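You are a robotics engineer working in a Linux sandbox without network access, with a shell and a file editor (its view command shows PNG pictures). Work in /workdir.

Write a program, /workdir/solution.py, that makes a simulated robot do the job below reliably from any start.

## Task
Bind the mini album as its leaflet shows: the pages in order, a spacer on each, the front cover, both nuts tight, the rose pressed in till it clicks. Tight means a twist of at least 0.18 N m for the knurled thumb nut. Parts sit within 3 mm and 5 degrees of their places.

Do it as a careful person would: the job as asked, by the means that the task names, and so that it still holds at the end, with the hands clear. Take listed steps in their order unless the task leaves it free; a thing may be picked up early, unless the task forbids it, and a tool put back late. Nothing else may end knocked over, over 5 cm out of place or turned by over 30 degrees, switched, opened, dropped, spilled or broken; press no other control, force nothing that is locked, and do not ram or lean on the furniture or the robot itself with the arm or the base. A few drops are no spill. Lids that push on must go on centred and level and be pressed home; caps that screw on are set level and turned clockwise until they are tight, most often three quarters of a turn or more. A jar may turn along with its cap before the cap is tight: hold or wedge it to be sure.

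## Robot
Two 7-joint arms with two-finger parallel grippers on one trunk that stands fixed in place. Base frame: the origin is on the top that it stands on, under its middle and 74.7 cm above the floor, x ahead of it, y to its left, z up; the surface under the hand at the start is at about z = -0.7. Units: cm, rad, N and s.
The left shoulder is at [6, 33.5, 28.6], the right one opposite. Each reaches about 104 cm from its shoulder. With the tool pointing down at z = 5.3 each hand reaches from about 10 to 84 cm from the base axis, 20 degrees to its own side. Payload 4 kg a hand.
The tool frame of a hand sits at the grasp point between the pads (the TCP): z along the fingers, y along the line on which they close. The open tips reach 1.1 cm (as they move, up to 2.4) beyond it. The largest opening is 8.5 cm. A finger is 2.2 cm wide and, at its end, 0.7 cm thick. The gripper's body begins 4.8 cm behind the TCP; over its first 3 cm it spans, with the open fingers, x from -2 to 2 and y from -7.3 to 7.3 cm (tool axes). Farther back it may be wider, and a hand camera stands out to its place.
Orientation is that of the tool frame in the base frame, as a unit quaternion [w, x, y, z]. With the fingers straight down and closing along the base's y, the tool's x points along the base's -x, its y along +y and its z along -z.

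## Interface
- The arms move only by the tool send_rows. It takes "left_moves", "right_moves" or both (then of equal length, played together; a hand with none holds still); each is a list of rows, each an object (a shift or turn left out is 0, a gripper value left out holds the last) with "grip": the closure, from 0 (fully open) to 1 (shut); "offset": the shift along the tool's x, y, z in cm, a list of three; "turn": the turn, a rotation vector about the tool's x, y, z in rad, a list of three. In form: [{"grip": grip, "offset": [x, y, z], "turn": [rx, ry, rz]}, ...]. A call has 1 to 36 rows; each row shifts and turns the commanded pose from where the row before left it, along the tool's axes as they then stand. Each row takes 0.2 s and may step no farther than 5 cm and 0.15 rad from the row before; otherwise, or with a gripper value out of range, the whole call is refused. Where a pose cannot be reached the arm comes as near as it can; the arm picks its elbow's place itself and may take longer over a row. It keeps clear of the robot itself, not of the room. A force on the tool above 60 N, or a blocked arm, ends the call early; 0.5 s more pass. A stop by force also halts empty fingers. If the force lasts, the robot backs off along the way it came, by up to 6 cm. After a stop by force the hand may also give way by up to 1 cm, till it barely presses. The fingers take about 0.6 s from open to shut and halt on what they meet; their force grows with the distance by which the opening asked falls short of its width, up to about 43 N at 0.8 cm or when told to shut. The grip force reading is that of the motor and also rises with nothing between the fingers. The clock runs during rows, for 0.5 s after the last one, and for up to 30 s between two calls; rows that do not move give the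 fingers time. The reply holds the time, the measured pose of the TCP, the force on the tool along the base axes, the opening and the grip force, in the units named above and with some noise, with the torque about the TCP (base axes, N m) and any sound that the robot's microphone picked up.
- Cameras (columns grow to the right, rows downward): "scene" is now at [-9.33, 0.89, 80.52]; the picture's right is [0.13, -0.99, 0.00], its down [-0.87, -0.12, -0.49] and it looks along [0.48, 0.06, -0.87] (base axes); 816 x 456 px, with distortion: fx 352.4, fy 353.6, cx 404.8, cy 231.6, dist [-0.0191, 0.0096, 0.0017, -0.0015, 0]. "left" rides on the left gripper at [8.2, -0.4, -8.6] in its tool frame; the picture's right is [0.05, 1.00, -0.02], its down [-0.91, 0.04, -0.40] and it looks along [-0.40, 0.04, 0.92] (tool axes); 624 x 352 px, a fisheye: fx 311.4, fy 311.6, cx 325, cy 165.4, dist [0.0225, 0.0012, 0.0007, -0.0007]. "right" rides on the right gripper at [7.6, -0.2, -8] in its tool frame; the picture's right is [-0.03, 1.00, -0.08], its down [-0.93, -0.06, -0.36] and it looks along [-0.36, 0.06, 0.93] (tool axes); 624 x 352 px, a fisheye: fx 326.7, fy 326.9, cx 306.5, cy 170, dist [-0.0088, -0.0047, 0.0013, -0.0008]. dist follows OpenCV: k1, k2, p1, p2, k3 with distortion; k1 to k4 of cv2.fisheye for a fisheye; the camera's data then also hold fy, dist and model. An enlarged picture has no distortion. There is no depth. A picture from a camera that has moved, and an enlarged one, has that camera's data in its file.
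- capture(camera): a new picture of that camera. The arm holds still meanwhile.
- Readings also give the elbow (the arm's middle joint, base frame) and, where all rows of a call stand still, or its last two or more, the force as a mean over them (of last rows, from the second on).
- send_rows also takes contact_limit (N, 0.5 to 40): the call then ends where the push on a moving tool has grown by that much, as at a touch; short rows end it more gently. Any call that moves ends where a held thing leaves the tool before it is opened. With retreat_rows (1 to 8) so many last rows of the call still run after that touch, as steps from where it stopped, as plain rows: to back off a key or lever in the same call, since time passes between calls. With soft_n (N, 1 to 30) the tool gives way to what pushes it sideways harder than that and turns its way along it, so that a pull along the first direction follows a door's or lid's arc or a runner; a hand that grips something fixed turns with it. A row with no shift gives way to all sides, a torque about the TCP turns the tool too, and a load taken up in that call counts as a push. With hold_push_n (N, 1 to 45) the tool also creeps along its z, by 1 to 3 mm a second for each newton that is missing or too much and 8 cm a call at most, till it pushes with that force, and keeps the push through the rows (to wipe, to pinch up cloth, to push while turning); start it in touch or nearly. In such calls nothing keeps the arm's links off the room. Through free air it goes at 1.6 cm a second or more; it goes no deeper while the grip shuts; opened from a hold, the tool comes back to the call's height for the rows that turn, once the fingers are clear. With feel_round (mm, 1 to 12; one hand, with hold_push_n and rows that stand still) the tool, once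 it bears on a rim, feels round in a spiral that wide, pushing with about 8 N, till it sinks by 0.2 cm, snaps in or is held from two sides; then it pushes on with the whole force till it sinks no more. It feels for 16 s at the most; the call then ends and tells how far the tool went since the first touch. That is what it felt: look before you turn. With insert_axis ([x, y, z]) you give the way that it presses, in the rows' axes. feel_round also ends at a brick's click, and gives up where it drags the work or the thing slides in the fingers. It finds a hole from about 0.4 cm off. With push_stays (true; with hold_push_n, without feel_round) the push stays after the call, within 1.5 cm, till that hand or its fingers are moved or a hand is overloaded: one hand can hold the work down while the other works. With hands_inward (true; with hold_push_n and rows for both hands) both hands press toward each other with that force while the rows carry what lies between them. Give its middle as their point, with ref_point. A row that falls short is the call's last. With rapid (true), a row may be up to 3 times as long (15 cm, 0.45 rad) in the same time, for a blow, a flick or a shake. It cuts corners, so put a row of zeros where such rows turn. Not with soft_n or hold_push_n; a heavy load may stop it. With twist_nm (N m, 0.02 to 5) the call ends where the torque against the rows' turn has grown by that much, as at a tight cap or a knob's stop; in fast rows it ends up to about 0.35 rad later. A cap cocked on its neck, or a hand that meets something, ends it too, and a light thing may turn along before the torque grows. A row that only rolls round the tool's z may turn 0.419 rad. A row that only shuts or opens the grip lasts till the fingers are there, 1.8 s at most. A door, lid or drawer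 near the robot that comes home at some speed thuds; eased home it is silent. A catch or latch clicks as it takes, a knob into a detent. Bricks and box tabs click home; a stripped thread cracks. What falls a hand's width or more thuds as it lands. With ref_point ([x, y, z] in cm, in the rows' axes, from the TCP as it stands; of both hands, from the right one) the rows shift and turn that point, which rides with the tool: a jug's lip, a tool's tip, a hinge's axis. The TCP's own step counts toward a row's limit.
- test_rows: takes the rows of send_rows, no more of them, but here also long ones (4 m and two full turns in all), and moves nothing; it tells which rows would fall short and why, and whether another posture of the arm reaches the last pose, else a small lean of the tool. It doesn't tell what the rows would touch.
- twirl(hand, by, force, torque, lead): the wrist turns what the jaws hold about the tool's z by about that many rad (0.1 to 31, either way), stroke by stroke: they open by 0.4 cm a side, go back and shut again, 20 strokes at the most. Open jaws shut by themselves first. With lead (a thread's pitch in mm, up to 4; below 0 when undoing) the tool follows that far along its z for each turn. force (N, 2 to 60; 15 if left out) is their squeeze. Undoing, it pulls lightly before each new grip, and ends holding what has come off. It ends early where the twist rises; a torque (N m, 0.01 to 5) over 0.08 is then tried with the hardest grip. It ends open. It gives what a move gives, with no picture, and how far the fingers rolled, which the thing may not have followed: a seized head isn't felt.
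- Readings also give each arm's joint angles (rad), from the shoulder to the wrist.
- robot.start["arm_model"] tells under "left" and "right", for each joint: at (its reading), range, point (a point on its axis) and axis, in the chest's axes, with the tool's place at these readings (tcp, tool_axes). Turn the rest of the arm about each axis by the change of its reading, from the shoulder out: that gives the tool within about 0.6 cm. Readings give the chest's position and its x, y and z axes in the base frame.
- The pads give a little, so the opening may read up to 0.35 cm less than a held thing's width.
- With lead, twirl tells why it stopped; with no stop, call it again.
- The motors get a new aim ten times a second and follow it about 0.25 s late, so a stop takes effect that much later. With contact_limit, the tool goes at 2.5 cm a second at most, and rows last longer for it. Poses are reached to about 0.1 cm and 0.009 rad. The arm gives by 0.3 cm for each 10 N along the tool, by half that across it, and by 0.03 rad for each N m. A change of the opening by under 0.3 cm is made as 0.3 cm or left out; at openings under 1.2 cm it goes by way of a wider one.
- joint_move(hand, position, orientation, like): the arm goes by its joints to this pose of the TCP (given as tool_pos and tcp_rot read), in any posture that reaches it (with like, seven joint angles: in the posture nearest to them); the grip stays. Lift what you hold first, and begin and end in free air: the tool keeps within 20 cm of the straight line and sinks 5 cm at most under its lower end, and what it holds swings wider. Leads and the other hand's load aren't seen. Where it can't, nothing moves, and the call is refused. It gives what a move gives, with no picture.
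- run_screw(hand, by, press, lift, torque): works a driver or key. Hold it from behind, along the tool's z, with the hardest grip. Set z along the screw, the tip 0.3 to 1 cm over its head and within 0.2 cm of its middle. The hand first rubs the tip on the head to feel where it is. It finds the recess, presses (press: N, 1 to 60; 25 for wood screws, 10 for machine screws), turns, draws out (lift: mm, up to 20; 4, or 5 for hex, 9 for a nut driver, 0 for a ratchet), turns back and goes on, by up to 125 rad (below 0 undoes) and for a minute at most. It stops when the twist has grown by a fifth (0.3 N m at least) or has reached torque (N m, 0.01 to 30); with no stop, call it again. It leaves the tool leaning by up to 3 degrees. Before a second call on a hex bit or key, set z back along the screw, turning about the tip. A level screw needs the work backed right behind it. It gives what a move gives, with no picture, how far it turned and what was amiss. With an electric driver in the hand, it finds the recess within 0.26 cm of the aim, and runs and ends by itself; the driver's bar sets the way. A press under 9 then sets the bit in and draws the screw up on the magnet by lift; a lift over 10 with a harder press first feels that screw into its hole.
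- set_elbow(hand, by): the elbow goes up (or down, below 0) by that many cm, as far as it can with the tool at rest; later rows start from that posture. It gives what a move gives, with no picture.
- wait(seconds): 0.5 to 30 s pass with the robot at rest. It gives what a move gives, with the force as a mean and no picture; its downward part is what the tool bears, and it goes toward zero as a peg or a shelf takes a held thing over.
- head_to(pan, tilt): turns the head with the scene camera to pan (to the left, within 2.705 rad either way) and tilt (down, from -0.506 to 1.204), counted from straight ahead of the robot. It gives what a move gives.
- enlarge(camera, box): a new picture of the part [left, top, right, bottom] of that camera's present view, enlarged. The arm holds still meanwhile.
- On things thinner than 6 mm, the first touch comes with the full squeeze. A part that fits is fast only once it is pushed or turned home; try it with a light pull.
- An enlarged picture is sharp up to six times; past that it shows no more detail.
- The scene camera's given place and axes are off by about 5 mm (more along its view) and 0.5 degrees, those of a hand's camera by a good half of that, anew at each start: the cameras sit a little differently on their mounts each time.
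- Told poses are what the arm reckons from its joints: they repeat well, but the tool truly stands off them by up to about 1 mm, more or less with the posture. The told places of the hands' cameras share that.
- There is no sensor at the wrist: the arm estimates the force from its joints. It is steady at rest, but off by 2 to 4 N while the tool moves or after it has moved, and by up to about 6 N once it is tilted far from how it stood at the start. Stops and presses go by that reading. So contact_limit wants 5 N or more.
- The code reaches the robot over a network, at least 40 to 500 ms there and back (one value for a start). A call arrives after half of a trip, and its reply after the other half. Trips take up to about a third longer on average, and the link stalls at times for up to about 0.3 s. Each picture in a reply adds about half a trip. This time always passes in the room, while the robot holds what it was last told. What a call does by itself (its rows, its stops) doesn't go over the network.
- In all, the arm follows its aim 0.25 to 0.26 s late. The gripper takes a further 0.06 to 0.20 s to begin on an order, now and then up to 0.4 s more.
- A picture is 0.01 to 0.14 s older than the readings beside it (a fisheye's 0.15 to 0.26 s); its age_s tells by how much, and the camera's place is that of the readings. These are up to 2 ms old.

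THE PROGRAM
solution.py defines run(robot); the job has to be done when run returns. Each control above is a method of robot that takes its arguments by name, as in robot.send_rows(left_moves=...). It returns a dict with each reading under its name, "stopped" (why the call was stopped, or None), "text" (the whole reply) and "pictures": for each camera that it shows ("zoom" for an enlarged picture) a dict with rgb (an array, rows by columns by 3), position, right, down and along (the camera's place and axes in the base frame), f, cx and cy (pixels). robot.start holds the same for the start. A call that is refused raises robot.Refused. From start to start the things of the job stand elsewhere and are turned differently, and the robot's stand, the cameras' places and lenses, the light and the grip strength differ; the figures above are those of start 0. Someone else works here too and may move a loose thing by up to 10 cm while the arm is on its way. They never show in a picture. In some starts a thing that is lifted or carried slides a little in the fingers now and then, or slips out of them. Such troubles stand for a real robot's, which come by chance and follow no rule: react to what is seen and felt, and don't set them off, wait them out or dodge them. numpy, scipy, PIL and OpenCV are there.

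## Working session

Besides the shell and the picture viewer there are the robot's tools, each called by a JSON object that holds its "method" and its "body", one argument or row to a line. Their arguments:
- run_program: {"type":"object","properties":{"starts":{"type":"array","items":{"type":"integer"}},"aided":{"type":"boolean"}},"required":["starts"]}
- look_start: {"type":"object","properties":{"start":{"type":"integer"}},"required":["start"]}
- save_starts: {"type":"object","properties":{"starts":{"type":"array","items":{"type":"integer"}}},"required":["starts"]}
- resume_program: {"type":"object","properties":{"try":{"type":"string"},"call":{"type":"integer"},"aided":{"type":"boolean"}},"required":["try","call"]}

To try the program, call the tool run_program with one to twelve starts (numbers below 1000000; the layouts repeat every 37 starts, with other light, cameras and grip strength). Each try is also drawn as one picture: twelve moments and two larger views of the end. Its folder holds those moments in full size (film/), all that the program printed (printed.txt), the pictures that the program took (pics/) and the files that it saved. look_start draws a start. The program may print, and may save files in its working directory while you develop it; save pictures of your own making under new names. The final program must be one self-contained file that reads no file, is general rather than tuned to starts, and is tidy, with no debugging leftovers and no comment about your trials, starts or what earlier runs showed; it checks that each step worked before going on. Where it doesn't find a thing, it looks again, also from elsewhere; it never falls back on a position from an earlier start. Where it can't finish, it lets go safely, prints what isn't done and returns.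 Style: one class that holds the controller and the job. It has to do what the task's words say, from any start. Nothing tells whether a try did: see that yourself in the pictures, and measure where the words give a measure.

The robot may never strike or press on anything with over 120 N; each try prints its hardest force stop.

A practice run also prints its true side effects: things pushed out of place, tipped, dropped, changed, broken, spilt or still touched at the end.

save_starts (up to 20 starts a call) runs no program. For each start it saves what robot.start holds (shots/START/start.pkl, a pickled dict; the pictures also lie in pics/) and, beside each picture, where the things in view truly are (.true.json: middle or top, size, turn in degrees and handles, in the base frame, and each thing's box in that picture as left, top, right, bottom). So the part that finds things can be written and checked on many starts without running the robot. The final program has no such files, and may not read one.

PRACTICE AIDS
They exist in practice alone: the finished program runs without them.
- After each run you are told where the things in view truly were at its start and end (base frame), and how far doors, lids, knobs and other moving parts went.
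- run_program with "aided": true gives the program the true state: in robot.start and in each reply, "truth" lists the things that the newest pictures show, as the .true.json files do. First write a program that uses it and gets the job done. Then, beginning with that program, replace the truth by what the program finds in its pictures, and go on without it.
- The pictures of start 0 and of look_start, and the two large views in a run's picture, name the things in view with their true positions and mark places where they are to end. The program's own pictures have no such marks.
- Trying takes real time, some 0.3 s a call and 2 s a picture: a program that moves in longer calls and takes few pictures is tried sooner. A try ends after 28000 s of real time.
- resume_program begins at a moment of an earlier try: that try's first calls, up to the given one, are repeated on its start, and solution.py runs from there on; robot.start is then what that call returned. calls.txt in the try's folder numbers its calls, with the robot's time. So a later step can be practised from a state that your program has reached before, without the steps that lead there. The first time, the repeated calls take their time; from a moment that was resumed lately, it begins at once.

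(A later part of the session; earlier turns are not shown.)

```bash
cd /workdir && sed -n 520,760p src/f_job.py
```

```text
        self.go_over([frame(aside) @ over], [self.hand])
        self.look_at_load()

    def shift_album(self, off):
        """Takes note that the album stands that far off its known pose."""
        shift = frame((*off[:2, 3], 0), (0, 0, yaw_of(off)))
        self.albums = {hand: album @ shift for hand, album in self.albums.items()}

    def find_posts(self, seat, half):
        """Looks where exactly the posts about a seat stand."""
        album, play = self.albums[self.hand], (0.1, 0.02, 0.001, 0.005)
        for reach in (0, 1):
            view = self.look(self.hand, self.seat_pose((*seat[:2], POST_HEIGHT - 0.5)), np.add(half, reach))
            shifts = product(np.linspace(-reach, reach, 8 * reach + 1), repeat=2)
            fits = [fit(view, POSTS, album @ frame((x, y, 0)), self.scale, play, (0.15, 0.1, 0.05)) for x, y in shifts]
            posts = max(fits, key=lambda seen: seen.share)
            if posts.share > LIKELY:
                return self.shift_album(inverse(album) @ posts.pose)

    def thread(self, seat):
        """Brings the load over the posts and lowers it along them; where it catches or bends, it is
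        lifted off again and set over by a hair."""
        load = self.load
        tips = (*seat[:2], POST_HEIGHT + load.kind.thickness)
        self.carry_beside(self.seat_pose(tips) @ yawed(load.turn))
        self.offered.add(tuple(seat))
        self.find_posts(seat, (4.3, 1.2) if load.kind.symmetry else 3)
        for nudge in NUDGES:
            goal = self.seat_pose(tips) @ frame((*nudge, 0), (0, 0, load.turn))
            share = self.line_up(goal)
            self.lower(HOVER + 0.7)
            unbent = self.look_at_load() > 0.87 * share
            height = apply(self.tool() @ load.hold, self.scale * load.kind.holes)[:, 2].max()
            if unbent and height < goal[2, 3] - 0.25:
                if self.lower(max(0, height - self.seat_pose(seat)[2, 3]) + 0.02, 8) < 0.3:
                    return
        raise Trouble(f"the {load.name} doesn't go onto the posts")

    def release(self):
        width, self.load = self.load.width, None
        self.open_to(width + 1.0)
        self.slide(self.cleared(raised(self.aim, 4)))

    def inspect(self, name, seat, needed=LIKELY):
        """How far the thing of that name is off its seat, as a pose; None if it isn't there."""
        kind = THINGS[name][0]
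        play = (0.5, 0.5, 0.1, 0.1) if kind.symmetry else (0.2, 0.5, 0.005, 0.001)
        above = (*(seat + kind.grip)[:2], CLEAR_HEIGHT)
        there = self.hand and length((self.aim - self.seat_pose(above))[:2, 3]) < 2
        for sides in [[]] * bool(there) + [[np.pi / 2], [0, np.pi], [np.pi / 4, -np.pi / 4]]:
            try:
                if sides:
                    self.reach_over(above, sides)
            except Trouble:
                continue
            self.open_to(FULL_OPENING)
            seen = self.look_at(name, self.seat_pose(seat), 0.1, play, needed)
            if seen and length((seen.pose - self.seat_pose(seat))[:2, 3]) < 0.8:
                return inverse(self.seat_pose(seat)) @ seen.pose
        return None

    def press_on(self, point, force, rubs=()):
        """Presses on a point of the album with the shut fingertips; gives how far above it they stopped."""
        pose = self.reach_over(point, (0, np.pi))
        self.open_to(0)
        self.lower((self.aim - pose)[2, 3] + 0.5)
        pressed = raised(self.aim, -0.15)
        for rub in rubs:
            self.slide(frame((*rub, 0)) @ pressed, 0.1)
        self.push(force)
        height = (self.aim - pose)[2, 3]
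        self.slide(self.cleared(raised(self.aim, 3)))
        return height

    def lay_in(self, name, seat):
        """Sees to it that a thing of that name lies on the posts, as far down as it goes."""
        off = self.inspect(name, seat) if tuple(seat) in self.offered else None
        if off is None or off[2, 3] > HANGING:
            self.fetch(name, seat, None if off is None else Sighting(self.seat_pose(seat) @ off, 1, name))
            self.thread(seat)
            self.release()
            off = self.inspect(name, seat)
        if off is None:
            raise Trouble(f"the {name} isn't on the posts")
        if off[2, 3] > HANGING and self.press_on(seat, 6, 2.5 * NUDGES[2:]) > 0.2:
            raise Trouble(f"the {name} doesn't go all the way down")
        self.laid[tuple(seat)] = name

    # ------------------------------------------------------------ the nuts

    def set_on_nut(self, seat, cover_seat):
        """A mishap with the first nut may have knocked the loose cover off, so that is seen to first."""
        if self.attempted and "nut" not in self.laid.values():
            self.lay_in("front cover", cover_seat)
        self.lay_in("nut", seat + (0, 0, NUT_RISE))

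    def twist(self):
        return self.now[f"{self.hand}_ft_torque"][2]

    def is_tight(self, free):
        """Nips the nut with a firm grip; the twist that it bears is what ends when the fingers open."""
        self.open_to(free)
        for angle in (0.027, 0.035, 0.045, 0.06, 0.1):
            self.roll(0, angle)
            if self.opening() < NUT.width - 0.6:
                raise Trouble("the fingers don't find the nut")
            held = self.twist()
            self.open_to(free)
            held -= self.twist()
            if not 0.1 < held < TIGHT:
                break
        return held >= TIGHT

    def tighten(self, seat):
        """Turns the nut on that post clockwise, stroke by stroke, till it is tight."""
        off = self.inspect("nut", seat)
        if off is not None and length(off[:2, 3]) > 0.2:
            self.shift_album(off)
        free_run = 0 if off is None else (off[2, 3] - 0.1) * 2 * np.pi / PITCH
        towards = {hand: (self.seat_pose(seat)[:3, 3] - self.chains[hand].points[1])[:2] for hand in HANDS}
        hand = max(HANDS, key=lambda hand: min(length(towards[hand]), ELBOW_ROOM) + (hand == self.hand))
        middle = np.arctan2(*towards[hand][::-1]) - yaw_of(self.bench)
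        tool = self.go_over([self.seat_pose(seat - (0, 0, 0.68), hand) @ hand_pose((0, 0, 0), middle)], [hand])
        light, free = self.scale * NUT.width + np.array([-0.3, 0.9])
        self.open_to(free)
        if self.lower((self.aim - tool)[2, 3]) > 0.2:
            raise Trouble("the fingers don't get round the nut")
        wound = 0.0
        for _ in range(20):
            if free_run <= 0 and self.is_tight(free):
                break
            if wound > -STROKE / 4:
                wound += self.roll(free, -STROKE / 2 - wound)
            turned = self.roll(light, STROKE / 2 - wound)
            wound, free_run = wound + turned, free_run - turned
        else:
            raise Trouble("the nut doesn't come tight")
        self.slide(self.cleared(self.aim))
        self.roll(free, -wound)
        off = self.inspect("nut", seat)
        if off is None or abs(off[2, 3]) > 0.25:
            raise Trouble("the nut isn't down on the cover")

    # ------------------------------------------------------------ the rose

    def enter_bezel(self, cover_seat):
        """Brings the rose over the cover's bezel and pushes it in."""
        on_rim = frame(self.scale * (BEZEL + (0, 0, BEZEL_HEIGHT + ROSE.thickness)))
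        self.carry_beside(self.seat_pose(cover_seat) @ on_rim)
        cover = self.look_at("front cover", self.seat_pose(cover_seat), 0.05, (0.3, 0.3, 0.05, 0.05))
        if not cover:
            raise Trouble("the bezel isn't to be seen")
        self.line_up(cover.pose @ on_rim)
        if self.lower(HOVER + 0.8) > 0.55 and not self.clicked:
            self.play([{}] * 5, hold_push_n=10, feel_round=3, insert_axis=(-self.aim[2, :3]).tolist())
            self.aim = self.tool()
            if (cover.pose @ on_rim - self.aim @ self.load.hold)[2, 3] < 0.25 and not self.clicked:
                raise Trouble("the rose doesn't go into the bezel")
        self.push(FIRM)

    def press_rose(self, cover_seat):
        seat = cover_seat + BEZEL + (0, 0, BEZEL_HEIGHT + ROSE.thickness - 0.6)
        if tuple(seat) not in self.offered or self.inspect("rose", seat, 0.4) is None:
            self.fetch("rose", seat)
            self.offered.add(tuple(seat))
            self.enter_bezel(cover_seat)
            self.release()
            if self.inspect("rose", seat, 0.4) is None:
                raise Trouble("the rose isn't in the bezel")
        if not self.clicked:
            self.press_on(seat + (0, 0, 0.4), FIRM)
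        if not self.clicked:
            raise Trouble("the rose hasn't clicked")

    # ------------------------------------------------------------ going on after trouble

    def back_off(self):
        """Lifts the hand clear, and puts back what it still holds."""
        if not self.hand:
            return
        if not self.load:
            self.open_to(self.opening() + 1)
        self.aim = self.tool()
        self.slide(self.cleared(self.aim), 1.0)
        if self.load:
            self.put_down(self.load.home)

    def persist(self, step, *arguments):
        """Tries a step till it has worked."""
        self.last_seen, self.attempted, self.clicked = None, [], False
        for attempt in range(ATTEMPTS):
            try:
                if attempt:
                    self.back_off()
                return step(*arguments)
            except Trouble as trouble:
                if attempt == ATTEMPTS - 1:
                    raise
                print(f"Trying again: {trouble}.")

    def stand_clear(self):
        for _ in range(3):
            try:
                self.back_off()
                return self.park()
            except Trouble as trouble:
                print(f"The hand isn't clear yet: {trouble}.")

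    # ------------------------------------------------------------ the whole job

    def steps(self, order):
        """What is to be done, in turn: the words for each step, its method and its arguments."""
        steps, top = [], np.zeros(3)
        for name in [*(name for page in order for name in (page, "spacer")), "front cover"]:
            top = top + (0, 0, THINGS[name][0].thickness)
            steps.append((f"laying in the {name}", self.lay_in, name, top))
        nuts = list(zip(("first", "second"), top + HOLES + (0, 0, NUT.thickness)))
        for which, seat in nuts:
            steps.append((f"setting on the {which} nut", self.set_on_nut, seat, top))
            steps.append((f"tightening the {which} nut", self.tighten, seat))
        steps += [(f"trying the {which} nut again", self.tighten, seat) for which, seat in nuts]
        return steps + [("pressing in the rose", self.press_rose, top)]

    def bind(self):
        to_do = [("the whole job",)]
        try:
            to_do = self.steps(self.persist(self.survey))
            while to_do:
                self.persist(*to_do[0][1:])
                to_do.pop(0)
            print("The album is bound.")
        except Trouble as trouble:
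            print(f"Giving up, as {trouble}. Not done: {', '.join(words for words, *_ in to_do)}.")
        self.stand_clear()


def run(robot):
    AlbumBinder(robot).bind()
```

```bash
cd /workdir && cat src/d_draw.py src/e_find.py
```

```text
# ---------------------------------------------------------------- drawings of the parts
# An edge point is a row of: its place, the edge's direction, and on which side the surface is
# brighter when seen from above (1: to the left, -1: to the right, 0: either).

def line(start, end, bright=0, step=0.3):
    start, end = np.array(start, float), np.array(end, float)
    count = max(2, int(length(end - start) / step + 0.43))
    points = start + (np.arange(count)[:, None] + 0.5) / count * (end - start)
    return np.hstack([points, np.tile([*(end - start) / length(end - start), bright], (count, 1))])


def ring(middle, radius, count, bright=0):
    angles = np.linspace(0, 2 * np.pi, count, endpoint=False)
    outward = np.stack([np.cos(angles), np.sin(angles), 0 * angles], 1)
    return np.hstack([middle + radius * outward, np.cross([0, 0, 1], outward), np.full((count, 1), bright)])


def oblong(x0, x1, y0, y1, z, bright=0, corner=0.1):
    return np.vstack([line((x0 + corner, y0, z), (x1 - corner, y0, z), bright),
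                      line((x1, y0 + corner, z), (x1, y1 - corner, z), bright),
                      line((x1 - corner, y1, z), (x0 + corner, y1, z), bright),
                      line((x0, y1 - corner, z), (x0, y0 + corner, z), bright)])


def facing(edges, eye):
    """Which points of an outline lie on a wall that is turned towards the eye."""
    return (np.cross(edges[:, 3:6], [0, 0, 1]) * (eye - edges[:, :3])).sum(1) > 0


def flanks(middle, radius, z0, z1, eye, step):
    """The two upright outlines of a standing cylinder."""
    towards = eye[:2] - middle[:2]
    half = np.arccos(radius / max(length(towards), radius))
    angles = np.arctan2(towards[1], towards[0]) + np.array([half, -half])
    feet = middle[:2] + radius * np.stack([np.cos(angles), np.sin(angles)], 1)
    return np.vstack([line((*foot, z0), (*foot, z1), step=step) for foot in feet])


def not_behind(edges, middle, radius, top, eye):
    """The edge points that a standing cylinder doesn't hide."""
    rays = eye - edges[:, :3]
    shares = np.clip((top - edges[:, 2]) / rays[:, 2], 0, 1)
    nearest = ((middle[:2] - edges[:, :2]) * rays[:, :2]).sum(1) / (length(rays[:, :2]) ** 2 + 1e-9)
    passing = edges[:, :2] + np.clip(nearest, 0, shares)[:, None] * rays[:, :2]
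    return edges[length(passing - middle[:2]) > radius]


# The drawings have their origin on the part's top face, midway between the holes; x runs along
# the spine and y from the fore edge to the spine. One measured scale applies to all of them.
HOLES = np.array([[-3.234, 0, 0], [3.234, 0, 0]])
POST_HEIGHT = 6.32
PITCH = 0.08
NUT_RISE = 0.55         # how far above its seat a nut meets the thread
ORNAMENT = np.array([-0.28, -5.55, 0])
BEZEL = np.array([-0.74, -6.48, 0])
BEZEL_HEIGHT = 0.82


def draw_card(half_spine, fore_edge, back_edge, eye):
    outline = oblong(-half_spine, half_spine, fore_edge, back_edge, 0)
    holes = np.vstack([ring(hole, 0.345, 16) for hole in HOLES])
    return np.vstack([outline[~facing(outline, eye)], holes[facing(holes, eye)]])


def draw_page(eye):
    printed = [oblong(2.636, 4.176, -10.779, -2.218, 0, 1, 0.35), oblong(-4.009, 2.161, -10.777, -6.479, 0, 1),
               *(ring((-3.424, -2.651 - 0.832 * i, 0), 0.235, 8, 1) for i in range(4))]
    return not_behind(np.vstack([draw_card(4.885, -11.456, 1.101, eye), *printed]), ORNAMENT, 1.8, 0.8, eye)


def draw_cover(eye):
    border = [oblong(-4.46, 4.445, -10.955, -2.035, 0, 1, 0.4), oblong(-4.38, 4.365, -10.875, -2.115, 0, -1, 0.4)]
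    rims = [ring(BEZEL + (0, 0, BEZEL_HEIGHT), radius, 30) for radius in (1.523, 1.847)]
    return np.vstack([draw_card(5.162, -11.715, 1.369, eye), *border, *rims])


def draw_spacer(eye):
    return np.vstack([oblong(-4.887, 4.887, -1.011, 1.011, 0), *(ring(hole, 0.347, 16, -1) for hole in HOLES)])


def draw_nut(eye):
    from_below, edge_on = eye[2] < -0.4, abs(eye[2]) < 0.3 * length(eye)
    face, far, mouth, bright = (-0.8, 0, -1.11, 1) if from_below else (0, -0.8, 0, -1)
    rims = np.vstack([ring((0, 0, far), 1.24, 32), ring((0, 0, -1.11), 0.68, 20 * from_below)])
    rest = flanks(np.zeros(2), 1.24, -0.8, 0, eye, 0.07) if edge_on else ring((0, 0, mouth), 0.308, 24, bright)
    return np.vstack([ring((0, 0, face), 1.2, 48), rims[facing(rims, eye)], rest])


def draw_rose(eye):
    from_below, edge_on = eye[2] < -0.7, abs(eye[2]) < 0.5 * length(eye)
    foot, petals = ring((0, 0, -1.38), 1.48, 60), ring((0, 0, 0), 1.43, 20 if edge_on else 60)
    return np.vstack([foot[facing(foot, eye) != from_below], petals[facing(petals, eye) == from_below],
                      flanks(np.zeros(2), 1.48, -1.38, -0.15, eye, 0.15)])


def draw_posts(eye):
    return np.vstack([edges for hole in HOLES
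                      for edges in (ring(hole + (0, 0, POST_HEIGHT), 0.185, 16, 1),
                                    flanks(hole, 0.275, POST_HEIGHT - 1.1, POST_HEIGHT - 0.25, eye, 0.1))])


def draw_back(eye):
    dots = [ring((-3.164 + 1.251 * row, -10.453 + 1.251 * (column + row % 2 / 2), 0), 0.302, 8, -1)
            for row in range(6) for column in range(8 - row % 2)]
    paper = np.vstack([oblong(-4.64, 4.64, -11.214, -1.198, 0, 1), *dots])
    for hole in HOLES:
        paper = not_behind(paper, hole, 0.4, POST_HEIGHT, eye)
    return np.vstack([paper, draw_posts(eye), oblong(-5.162, 5.162, -11.715, 1.369, 0)])


def part_kind(draw, middle, half, thickness=0.0, grip=(0, 0, 0), width=0.0, symmetry=1, swatches=(), stance=np.eye(4)):
    """'half' spans its top face about 'middle'; the fingertips go to 'grip', where it is 'width'
    wide; 'symmetry' is how many turns look alike (0: all); its colour shows at 'swatches'."""
    return SimpleNamespace(draw=draw, middle=np.array(middle, float), half=np.array(half), thickness=thickness,
                           grip=np.array(grip, float), width=width, symmetry=symmetry, holes=HOLES * bool(symmetry),
                           swatches=np.array([(*swatch, 0)[:3] for swatch in swatches]), stance=stance,
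                           tipped=tilt_of(stance) > 1, card=min(half) > 4, round=max(half) < 2)


def tipped_kinds(kind, wall, crown):
    """The kinds of a round part that lies upside down and on its side. Its wall is 'wall' high,
    and 'crown' stands out above its top face."""
    def lying(stance, grip_x, symmetry, swatches):
        def draw(eye):
            edges = kind.draw(apply(inverse(stance), eye))
            return np.hstack([apply(stance, edges[:, :3]), edges[:, 3:6] @ stance[:3, :3].T, edges[:, 6:]])

        return part_kind(draw, (0, 0, 0), kind.half, kind.thickness, (grip_x, 0, 0.12 - kind.thickness), kind.width,
                         symmetry, apply(stance, swatches[:, :3]), stance)

    radius = kind.width / 2
    girth = ring((0, 0, -wall / 2), radius, 30)
    return (lying(frame((0, 0, crown - kind.thickness), (0, np.pi, 0)), 0, 0, ring((0, 0, -wall), 0.9, 10)),
            lying(frame((-wall / 2, 0, radius - kind.thickness), (0, -np.pi / 2, 0)), -0.45, 1,
                  girth[girth[:, 0] > 0.75 * radius]))


SPINE_STRIP = [(x, y) for x in np.linspace(-2.2, 2.2, 5) for y in (0.3, -0.5, -1.3)]
PAGE = part_kind(draw_page, (0, -5.18, 0), (4.89, 6.28), 0.2, ORNAMENT + (0, 0, 0.13), 3.1, 1, SPINE_STRIP)
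COVER = part_kind(draw_cover, (0, -5.18, 0), (5.16, 6.54), 0.32, BEZEL + (0, 0, 0.13), 3.7, 1, SPINE_STRIP)
SPACER = part_kind(draw_spacer, (0, 0, 0), (4.89, 1.01), 0.8, (0, 0, -0.64), 2.02, 2,
                   [(x, y) for x in (-4.2, -2.2, -1.6, 1.6, 2.2, 4.2) for y in (-0.4, 0.4)])
NUT = part_kind(draw_nut, (0, 0, 0), (1.24, 1.24), 1.11, (0, 0, -0.8), 2.4, 0, ring((0, 0, 0), 0.75, 10))
ROSE = part_kind(draw_rose, (0, 0, 0), (1.48, 1.48), 1.38, (0, 0, -0.55), 2.96, 0, ring((0, 0, 0), 0.9, 10))
BACK = part_kind(draw_back, (0, -5.18, 0), (5.16, 6.54), 0.3, swatches=SPINE_STRIP[::3] + SPINE_STRIP[1::3])
POSTS = part_kind(draw_posts, (0, 0, POST_HEIGHT), (3.6, 0.4))

# Each thing's kind and its tint in white light.
GREY, WOOD = (1, 1, 1), (1, 0.82, 0.62)
THINGS = {"red page": (PAGE, (1, 0.28, 0.34)), "orange page": (PAGE, (1, 0.56, 0.3)),
          "green page": (PAGE, (0.62, 1, 0.48)), "blue page": (PAGE, (0.32, 0.58, 1)),
          "purple page": (PAGE, (0.72, 0.46, 1)), "front cover": (COVER, (0.42, 0.95, 0.97)),
          "back cover": (BACK, (0.42, 0.95, 0.97)), "spacer": (SPACER, WOOD),
          "nut": (NUT, (1, 0.74, 0.3)), "rose": (ROSE, (1, 0.55, 0.74))}
PAGES = [name for name, (kind, _) in THINGS.items() if kind is PAGE]
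FACES = [("nut", "upturned nut", "nut on its side"), ("rose", "upturned rose", "rose on its side")]
THINGS.update({name: (kind, THINGS[names[0]][1])
               for names, kinds in zip(FACES, (tipped_kinds(NUT, 0.8, 0), tipped_kinds(ROSE, 1.38, 0.4)))
               for name, kind in zip(names[1:], kinds)})


def grasps(kind, scale):
    """Ways to hold a part, the best first: a measure of its drawbacks, the tool's pose on the part, and the
    tool's pose on the place where it lets go. Between the two, a tipped part makes a quarter turn or,
    at worst, is only set down facing another way; on its side, its top faces along -x."""
    def pose(side, lean, shift=0):
        corner = (shift + np.clip(1.6 * lean, -0.7, 0.7), 0, FINGER_HALF_WIDTH * abs(np.sin(lean)))
        return hand_pose(scale * kind.grip + apply(yawed(side), corner), side, lean)

    all_round = np.arange(8) * np.pi / 4
    if kind.tipped and kind.symmetry:
        choices = [(drawback, pose(np.pi * (lean < 0), lean), pose(0, 1.0 if lean < 0 else -0.57))
                   for lean, drawback in ((1.0, 0), (-0.57, 0), (0.75, 4), (-0.3, 4))]
        choices += [(80, *[pose(side, lean)] * 2) for side, lean in product((0, np.pi), (0, 0.3, -0.3, 0.6))]
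    elif kind.tipped:
        choices = [(drawback, pose(side, lean), pose(np.pi * (lean < 0), 0.43 - lean))
                   for side, (lean, drawback) in product(all_round, ((1.0, 0), (-0.57, 25)))]
    else:
        sides = {1: [(np.pi / 2, 0), (0, 8), (np.pi, 8)], 2: [(0, 0), (np.pi, 0)],
                 0: [(side, 0) for side in all_round]}[kind.symmetry]
        shifts = (0, 2.2, -2.2) if kind is SPACER else (0,)
        choices = [(drawback + 4 * abs(shift) + 60 * abs(lean), *[pose(side, lean, shift)] * 2)
                   for (side, drawback), shift, lean in product(sides, shifts, np.arange(-4, 5) * 0.15)]
    return sorted(choices, key=lambda choice: choice[0])


# ---------------------------------------------------------------- finding parts

SURE = 0.74             # the share of a drawing that has to show in a picture
LIKELY = 0.55           # the share that is enough where the part is known to be
SPANS = (0.3, 0.2, 0.1, 0.05)

Sighting = namedtuple("Sighting", "pose share name", defaults=[None])


def drawn_edges(view, kind, pose, scale):
    edges = kind.draw(apply(inverse(pose), view.pose[:3, 3]) / scale)
    edges[:, :3] *= scale
    return edges


def tinted_like(name, colours):
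    """Which colours are near that thing's tint, and nearer than to grey or to others of its kind."""
    kind, tint = THINGS[name]
    rivals = [other for other_kind, other in THINGS.values() if other_kind is kind]
    rivals += [GREY, WOOD] if kind.tipped else [GREY]
    tints = colours / (colours.max(-1, keepdims=True) + 1e-6)
    return length(tints - tint) <= np.minimum(0.35, length(tints[..., None, :] - rivals).min(-1))


def has_colour(view, name, pose, scale):
    kind = THINGS[name][0]
    pixels = project(view, apply(pose, scale * kind.swatches))
    colours = sample(view.rgb, pixels[None])[0]
    glaring = (colours > np.minimum(225, 0.85 * view.white))[:, :2].all(1) & ("nut" in name or name == "spacer")
    return np.mean((tinted_like(name, colours / view.white) | glaring) & in_picture(view, pixels)) > 0.45


def match(view, kind, guess, scale, reach, swing):
    """Poses in the guess's plane, within 'reach' and 'swing' of it, at which the drawing lies
    on edges of the picture; the likeliest first."""
    cell = 0.08 if kind.round else 0.14
    plane = guess @ frame(scale * kind.middle)
    margin = scale * length(kind.half) + 1
    flat = np.log(flattened(view, plane, np.add(reach, margin), cell) + 30)
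    slopes = cv2.Sobel(flat, -1, 0, 1, scale=1 / 8) + 1j * cv2.Sobel(flat, -1, 1, 0, scale=1 / 8)
    field = (slopes ** 2).sum(2) / ((np.abs(slopes) ** 2).sum(2) + 0.08 ** 2)
    field = cv2.GaussianBlur(np.dstack([field.real, field.imag]), (0, 0), 1.0)
    size = int(margin / cell)
    step = 0.3 / length(kind.half)
    swing = min(swing, np.pi / kind.symmetry) if kind.symmetry else 0
    eye = apply(inverse(plane), view.pose[:3, 3])
    best = best_yaw = -1
    for yaw in step * np.arange(-round(swing / step), round(swing / step) + 1):
        local = yawed(yaw) @ frame(-scale * kind.middle)
        edges = drawn_edges(view, kind, plane @ local, scale)
        ends = apply(local, np.stack([edges[:, :3], edges[:, :3] + 0.01 * edges[:, 3:6]]))
        ends = eye[:2] + (ends[..., :2] - eye[:2]) * eye[2] / (eye[2] - ends[..., 2:])
        double = 2 * np.arctan2(*(ends[1] - ends[0]).T[::-1])
        cells = np.clip(np.round(ends[0] / cell).astype(int), -size, size) + size
        stencil = np.zeros((2 * size + 1, 2 * size + 1, 2), np.float32)
        np.add.at(stencil, tuple(cells.T), -np.stack([np.cos(double), np.sin(double)], 1) / len(edges))
        score = cv2.matchTemplate(field, stencil, cv2.TM_CCORR)
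        best_yaw = np.where(score > best, yaw, best_yaw)
        best = np.maximum(score, best)
    peaks = np.argwhere((best == cv2.dilate(best, np.ones((11, 11)))) & (best > 0.15))
    for peak in sorted(peaks, key=lambda place: -best[tuple(place)]):
        shift = (peak - (np.array(best.shape) - 1) / 2) * cell
        yield plane @ frame((*shift, 0), (0, 0, best_yaw[tuple(peak)])) @ frame(-scale * kind.middle)


def fit(view, kind, pose, scale, play, spans=SPANS):
    """Moves the drawing onto the picture's edges. 'play' is how far it may be off: sideways, in
    height, in tilt and in yaw."""
    weights = 1 / np.array(play)[[0, 0, 1, 2, 2, 3]]
    middle = scale * kind.middle

    def moved(change):
        return pose @ frame(middle + change[:3], change[3:]) @ frame(-middle)

    def misses(change):
        return ((project(view, apply(moved(change), edges[:, :3])) - pixels) * across).sum(1)

    def cost(change):
        ratio = misses(change) * (strength > 0) / slack
        return np.concatenate([np.sign(ratio) * np.sqrt(np.log1p(ratio ** 2)), weights * change])

    change = np.zeros(6)
    for span in spans:
        edges = drawn_edges(view, kind, moved(change), scale)
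        if view.hidden:
            edges = edges[~view.hidden(apply(moved(change), edges[:, :3]))]
        if len(edges) < 12:
            return Sighting(pose, 0.0)
        pixels, across, strength = find_edges(view, moved(change), edges, span)
        slack = max(0.6, 0.3 * span * view.focal[0] / apart(view.pose, pose @ frame(middle)))
        change = least_squares(cost, change, method="lm", max_nfev=150).x
    return Sighting(moved(change), np.mean((strength > 0) & (np.abs(misses(change)) < 1.5 * slack)))


def distinct(sightings):
    """The first one of the sightings at each place."""
    kept = []
    for seen in sightings:
        if all(apart(seen.pose, other.pose) > 1.8 for other in kept):
            kept.append(seen)
    return kept


def find(view, name, guess, scale, reach, swing, play, most=1, needed=SURE):
    """The things of that name that the picture shows near the guess; the surest first."""
    kind = THINGS[name][0]
    likely = (pose for pose in match(view, kind, guess, scale, reach, swing) if has_colour(view, name, pose, scale))
    fits = [fit(view, kind, pose, scale, play) for pose in islice(likely, 2 * most + 1)]
    if kind.card and all(seen.share < 0.85 for seen in fits):
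        fits += [fit(view, kind, seen.pose, scale, play, (0.8, 0.6, 0.4, *SPANS)) for seen in fits]
    fits.sort(key=lambda seen: -seen.share)
    return distinct(seen._replace(name=name) for seen in fits if seen.share >= needed)[:most]


def shows_right_end(view, rose, scale):
    """Whether the end of a sighted rose that is turned to the camera is plain just if it is its foot."""
    pose = rose.pose @ THINGS[rose.name][0].stance
    eye = apply(inverse(pose), view.pose[:3, 3])
    foot = eye[2] < 0
    brightness = flattened(view, pose @ frame((0, 0, -scale * ROSE.thickness * foot)), 0.7, 0.15).sum(2)
    return abs(eye[2]) < 0.4 * length(eye) or foot == (brightness.std() < 0.06 * brightness.mean())


def find_on_any_face(view, name, guess, scale, reach, swing, play, most, needed=SURE):
    """Like find, but also gives those that lie on another face than the name says."""
    names = next((names for names in FACES if name in names), [name])
    found = [seen for other in names[:2] for seen in find(view, other, guess, scale, reach, swing, play, most, needed)]
    for on_side, yaw in product(names[2:], np.arange(4) * np.pi / 2):
        found += find(view, on_side, guess @ yawed(yaw), scale, reach, np.pi / 4, play, most, needed + 0.05)
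    found = [seen for seen in found if "rose" not in name or shows_right_end(view, seen, scale)]
    return distinct(sorted(found, key=lambda seen: 0.04 * (seen.name != name) - seen.share))


def behind_fingers(view, tool, opening):
    """A test of which points the gripper hides from its own camera."""
    eye = apply(inverse(tool), view.pose[:3, 3])

    def hidden(points):
        points = apply(inverse(tool), points)
        covered = np.zeros(len(points), bool)
        for x in (-1.25, 0, 1.25):
            share = (eye[0] - x) / np.maximum(eye[0] - points[:, 0], 1e-3)
            _, y, z = (eye + share[:, None] * (points - eye)).T
            up, out = FINGERTIP - z, np.abs(y) - opening / 2
            covered |= (share < 1.02) & (up > -0.1) & (out > -0.1) & (out < 1.1 + 0.2 * up ** 2)
        return covered | ~in_picture(view, project(view, apply(tool, points)))

    return hidden


def paper_white(view, album, scale):
    paper = flattened(view, album @ frame((0, -6.2 * scale, 0)), 3.5, 0.1)
    return np.percentile(paper.reshape(-1, 3), 70, axis=0)


def calibration(sightings, scale):
    """From each hand's views of the back cover and its pose in each: how the hand's camera truly
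    sits, where the album is for that hand, and the album's scale."""
    marks = np.array([(x, y, 0) for x in (-4.6, 4.6) for y in (-11.2, -6, -1.2)] + [(0, 0, POST_HEIGHT)])
    seen = [[project(view, apply(pose, scale * marks)) for view, pose in sightings[hand]] for hand in HANDS]

    def unpacked(values):
        rows = dict(zip(HANDS, values[1:].reshape(2, 4, 3)))
        return ({hand: frame(*rows[hand][:2]) for hand in HANDS},
                {hand: sightings[hand][0][1] @ frame(*rows[hand][2:]) for hand in HANDS}, scale + values[0])

    def misses(values):
        corrections, albums, new_scale = unpacked(values)
        errors = [0.02 * values[1:].reshape(2, 4, 3)[:, 0].ravel()]
        for hand, pixels in zip(HANDS, seen):
            for (view, _), wanted in zip(sightings[hand], pixels):
                pose = view.pose @ inverse(view.told @ corrections[hand]) @ albums[hand]
                errors.append((project(view, apply(pose, new_scale * marks)) - wanted).ravel() * 20 / view.focal[0])
        return np.concatenate(errors)

    return unpacked(least_squares(misses, np.zeros(25), loss="soft_l1", f_scale=0.05).x)


def page_order(view, sheet):
    """The pages in the order in which a leaflet in that plane adds them; None if it shows no such steps.

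    The leaflet draws each page in full colour in the step that adds it, and pale from then on."""
    cell = 0.15
    flat = flattened(view, sheet, (12, 28), cell)
    colours = (flat + 1) / (cv2.blur(cv2.dilate(flat, np.ones((31, 31))), (31, 31)) + 1)
    tints = colours / colours.max(-1, keepdims=True)
    places = {}
    for name in PAGES:
        likeness = (1 - tints.min(-1)) ** 2 * np.exp(-(length(tints - THINGS[name][1]) / 0.3) ** 2)
        likeness = cv2.GaussianBlur(likeness * tinted_like(name, colours), (0, 0), 1.2 / cell)
        if likeness.max() < 0.02:
            return None
        places[name] = cell * np.array(np.unravel_index(likeness.argmax(), likeness.shape))
    if min(length(a - b) for a, b in combinations(places.values(), 2)) < 5:
        return None
    top = max(up for up, _ in places.values())
    return sorted(PAGES, key=lambda name: (round((top - places[name][0]) / 8.5), -places[name][1]))
```

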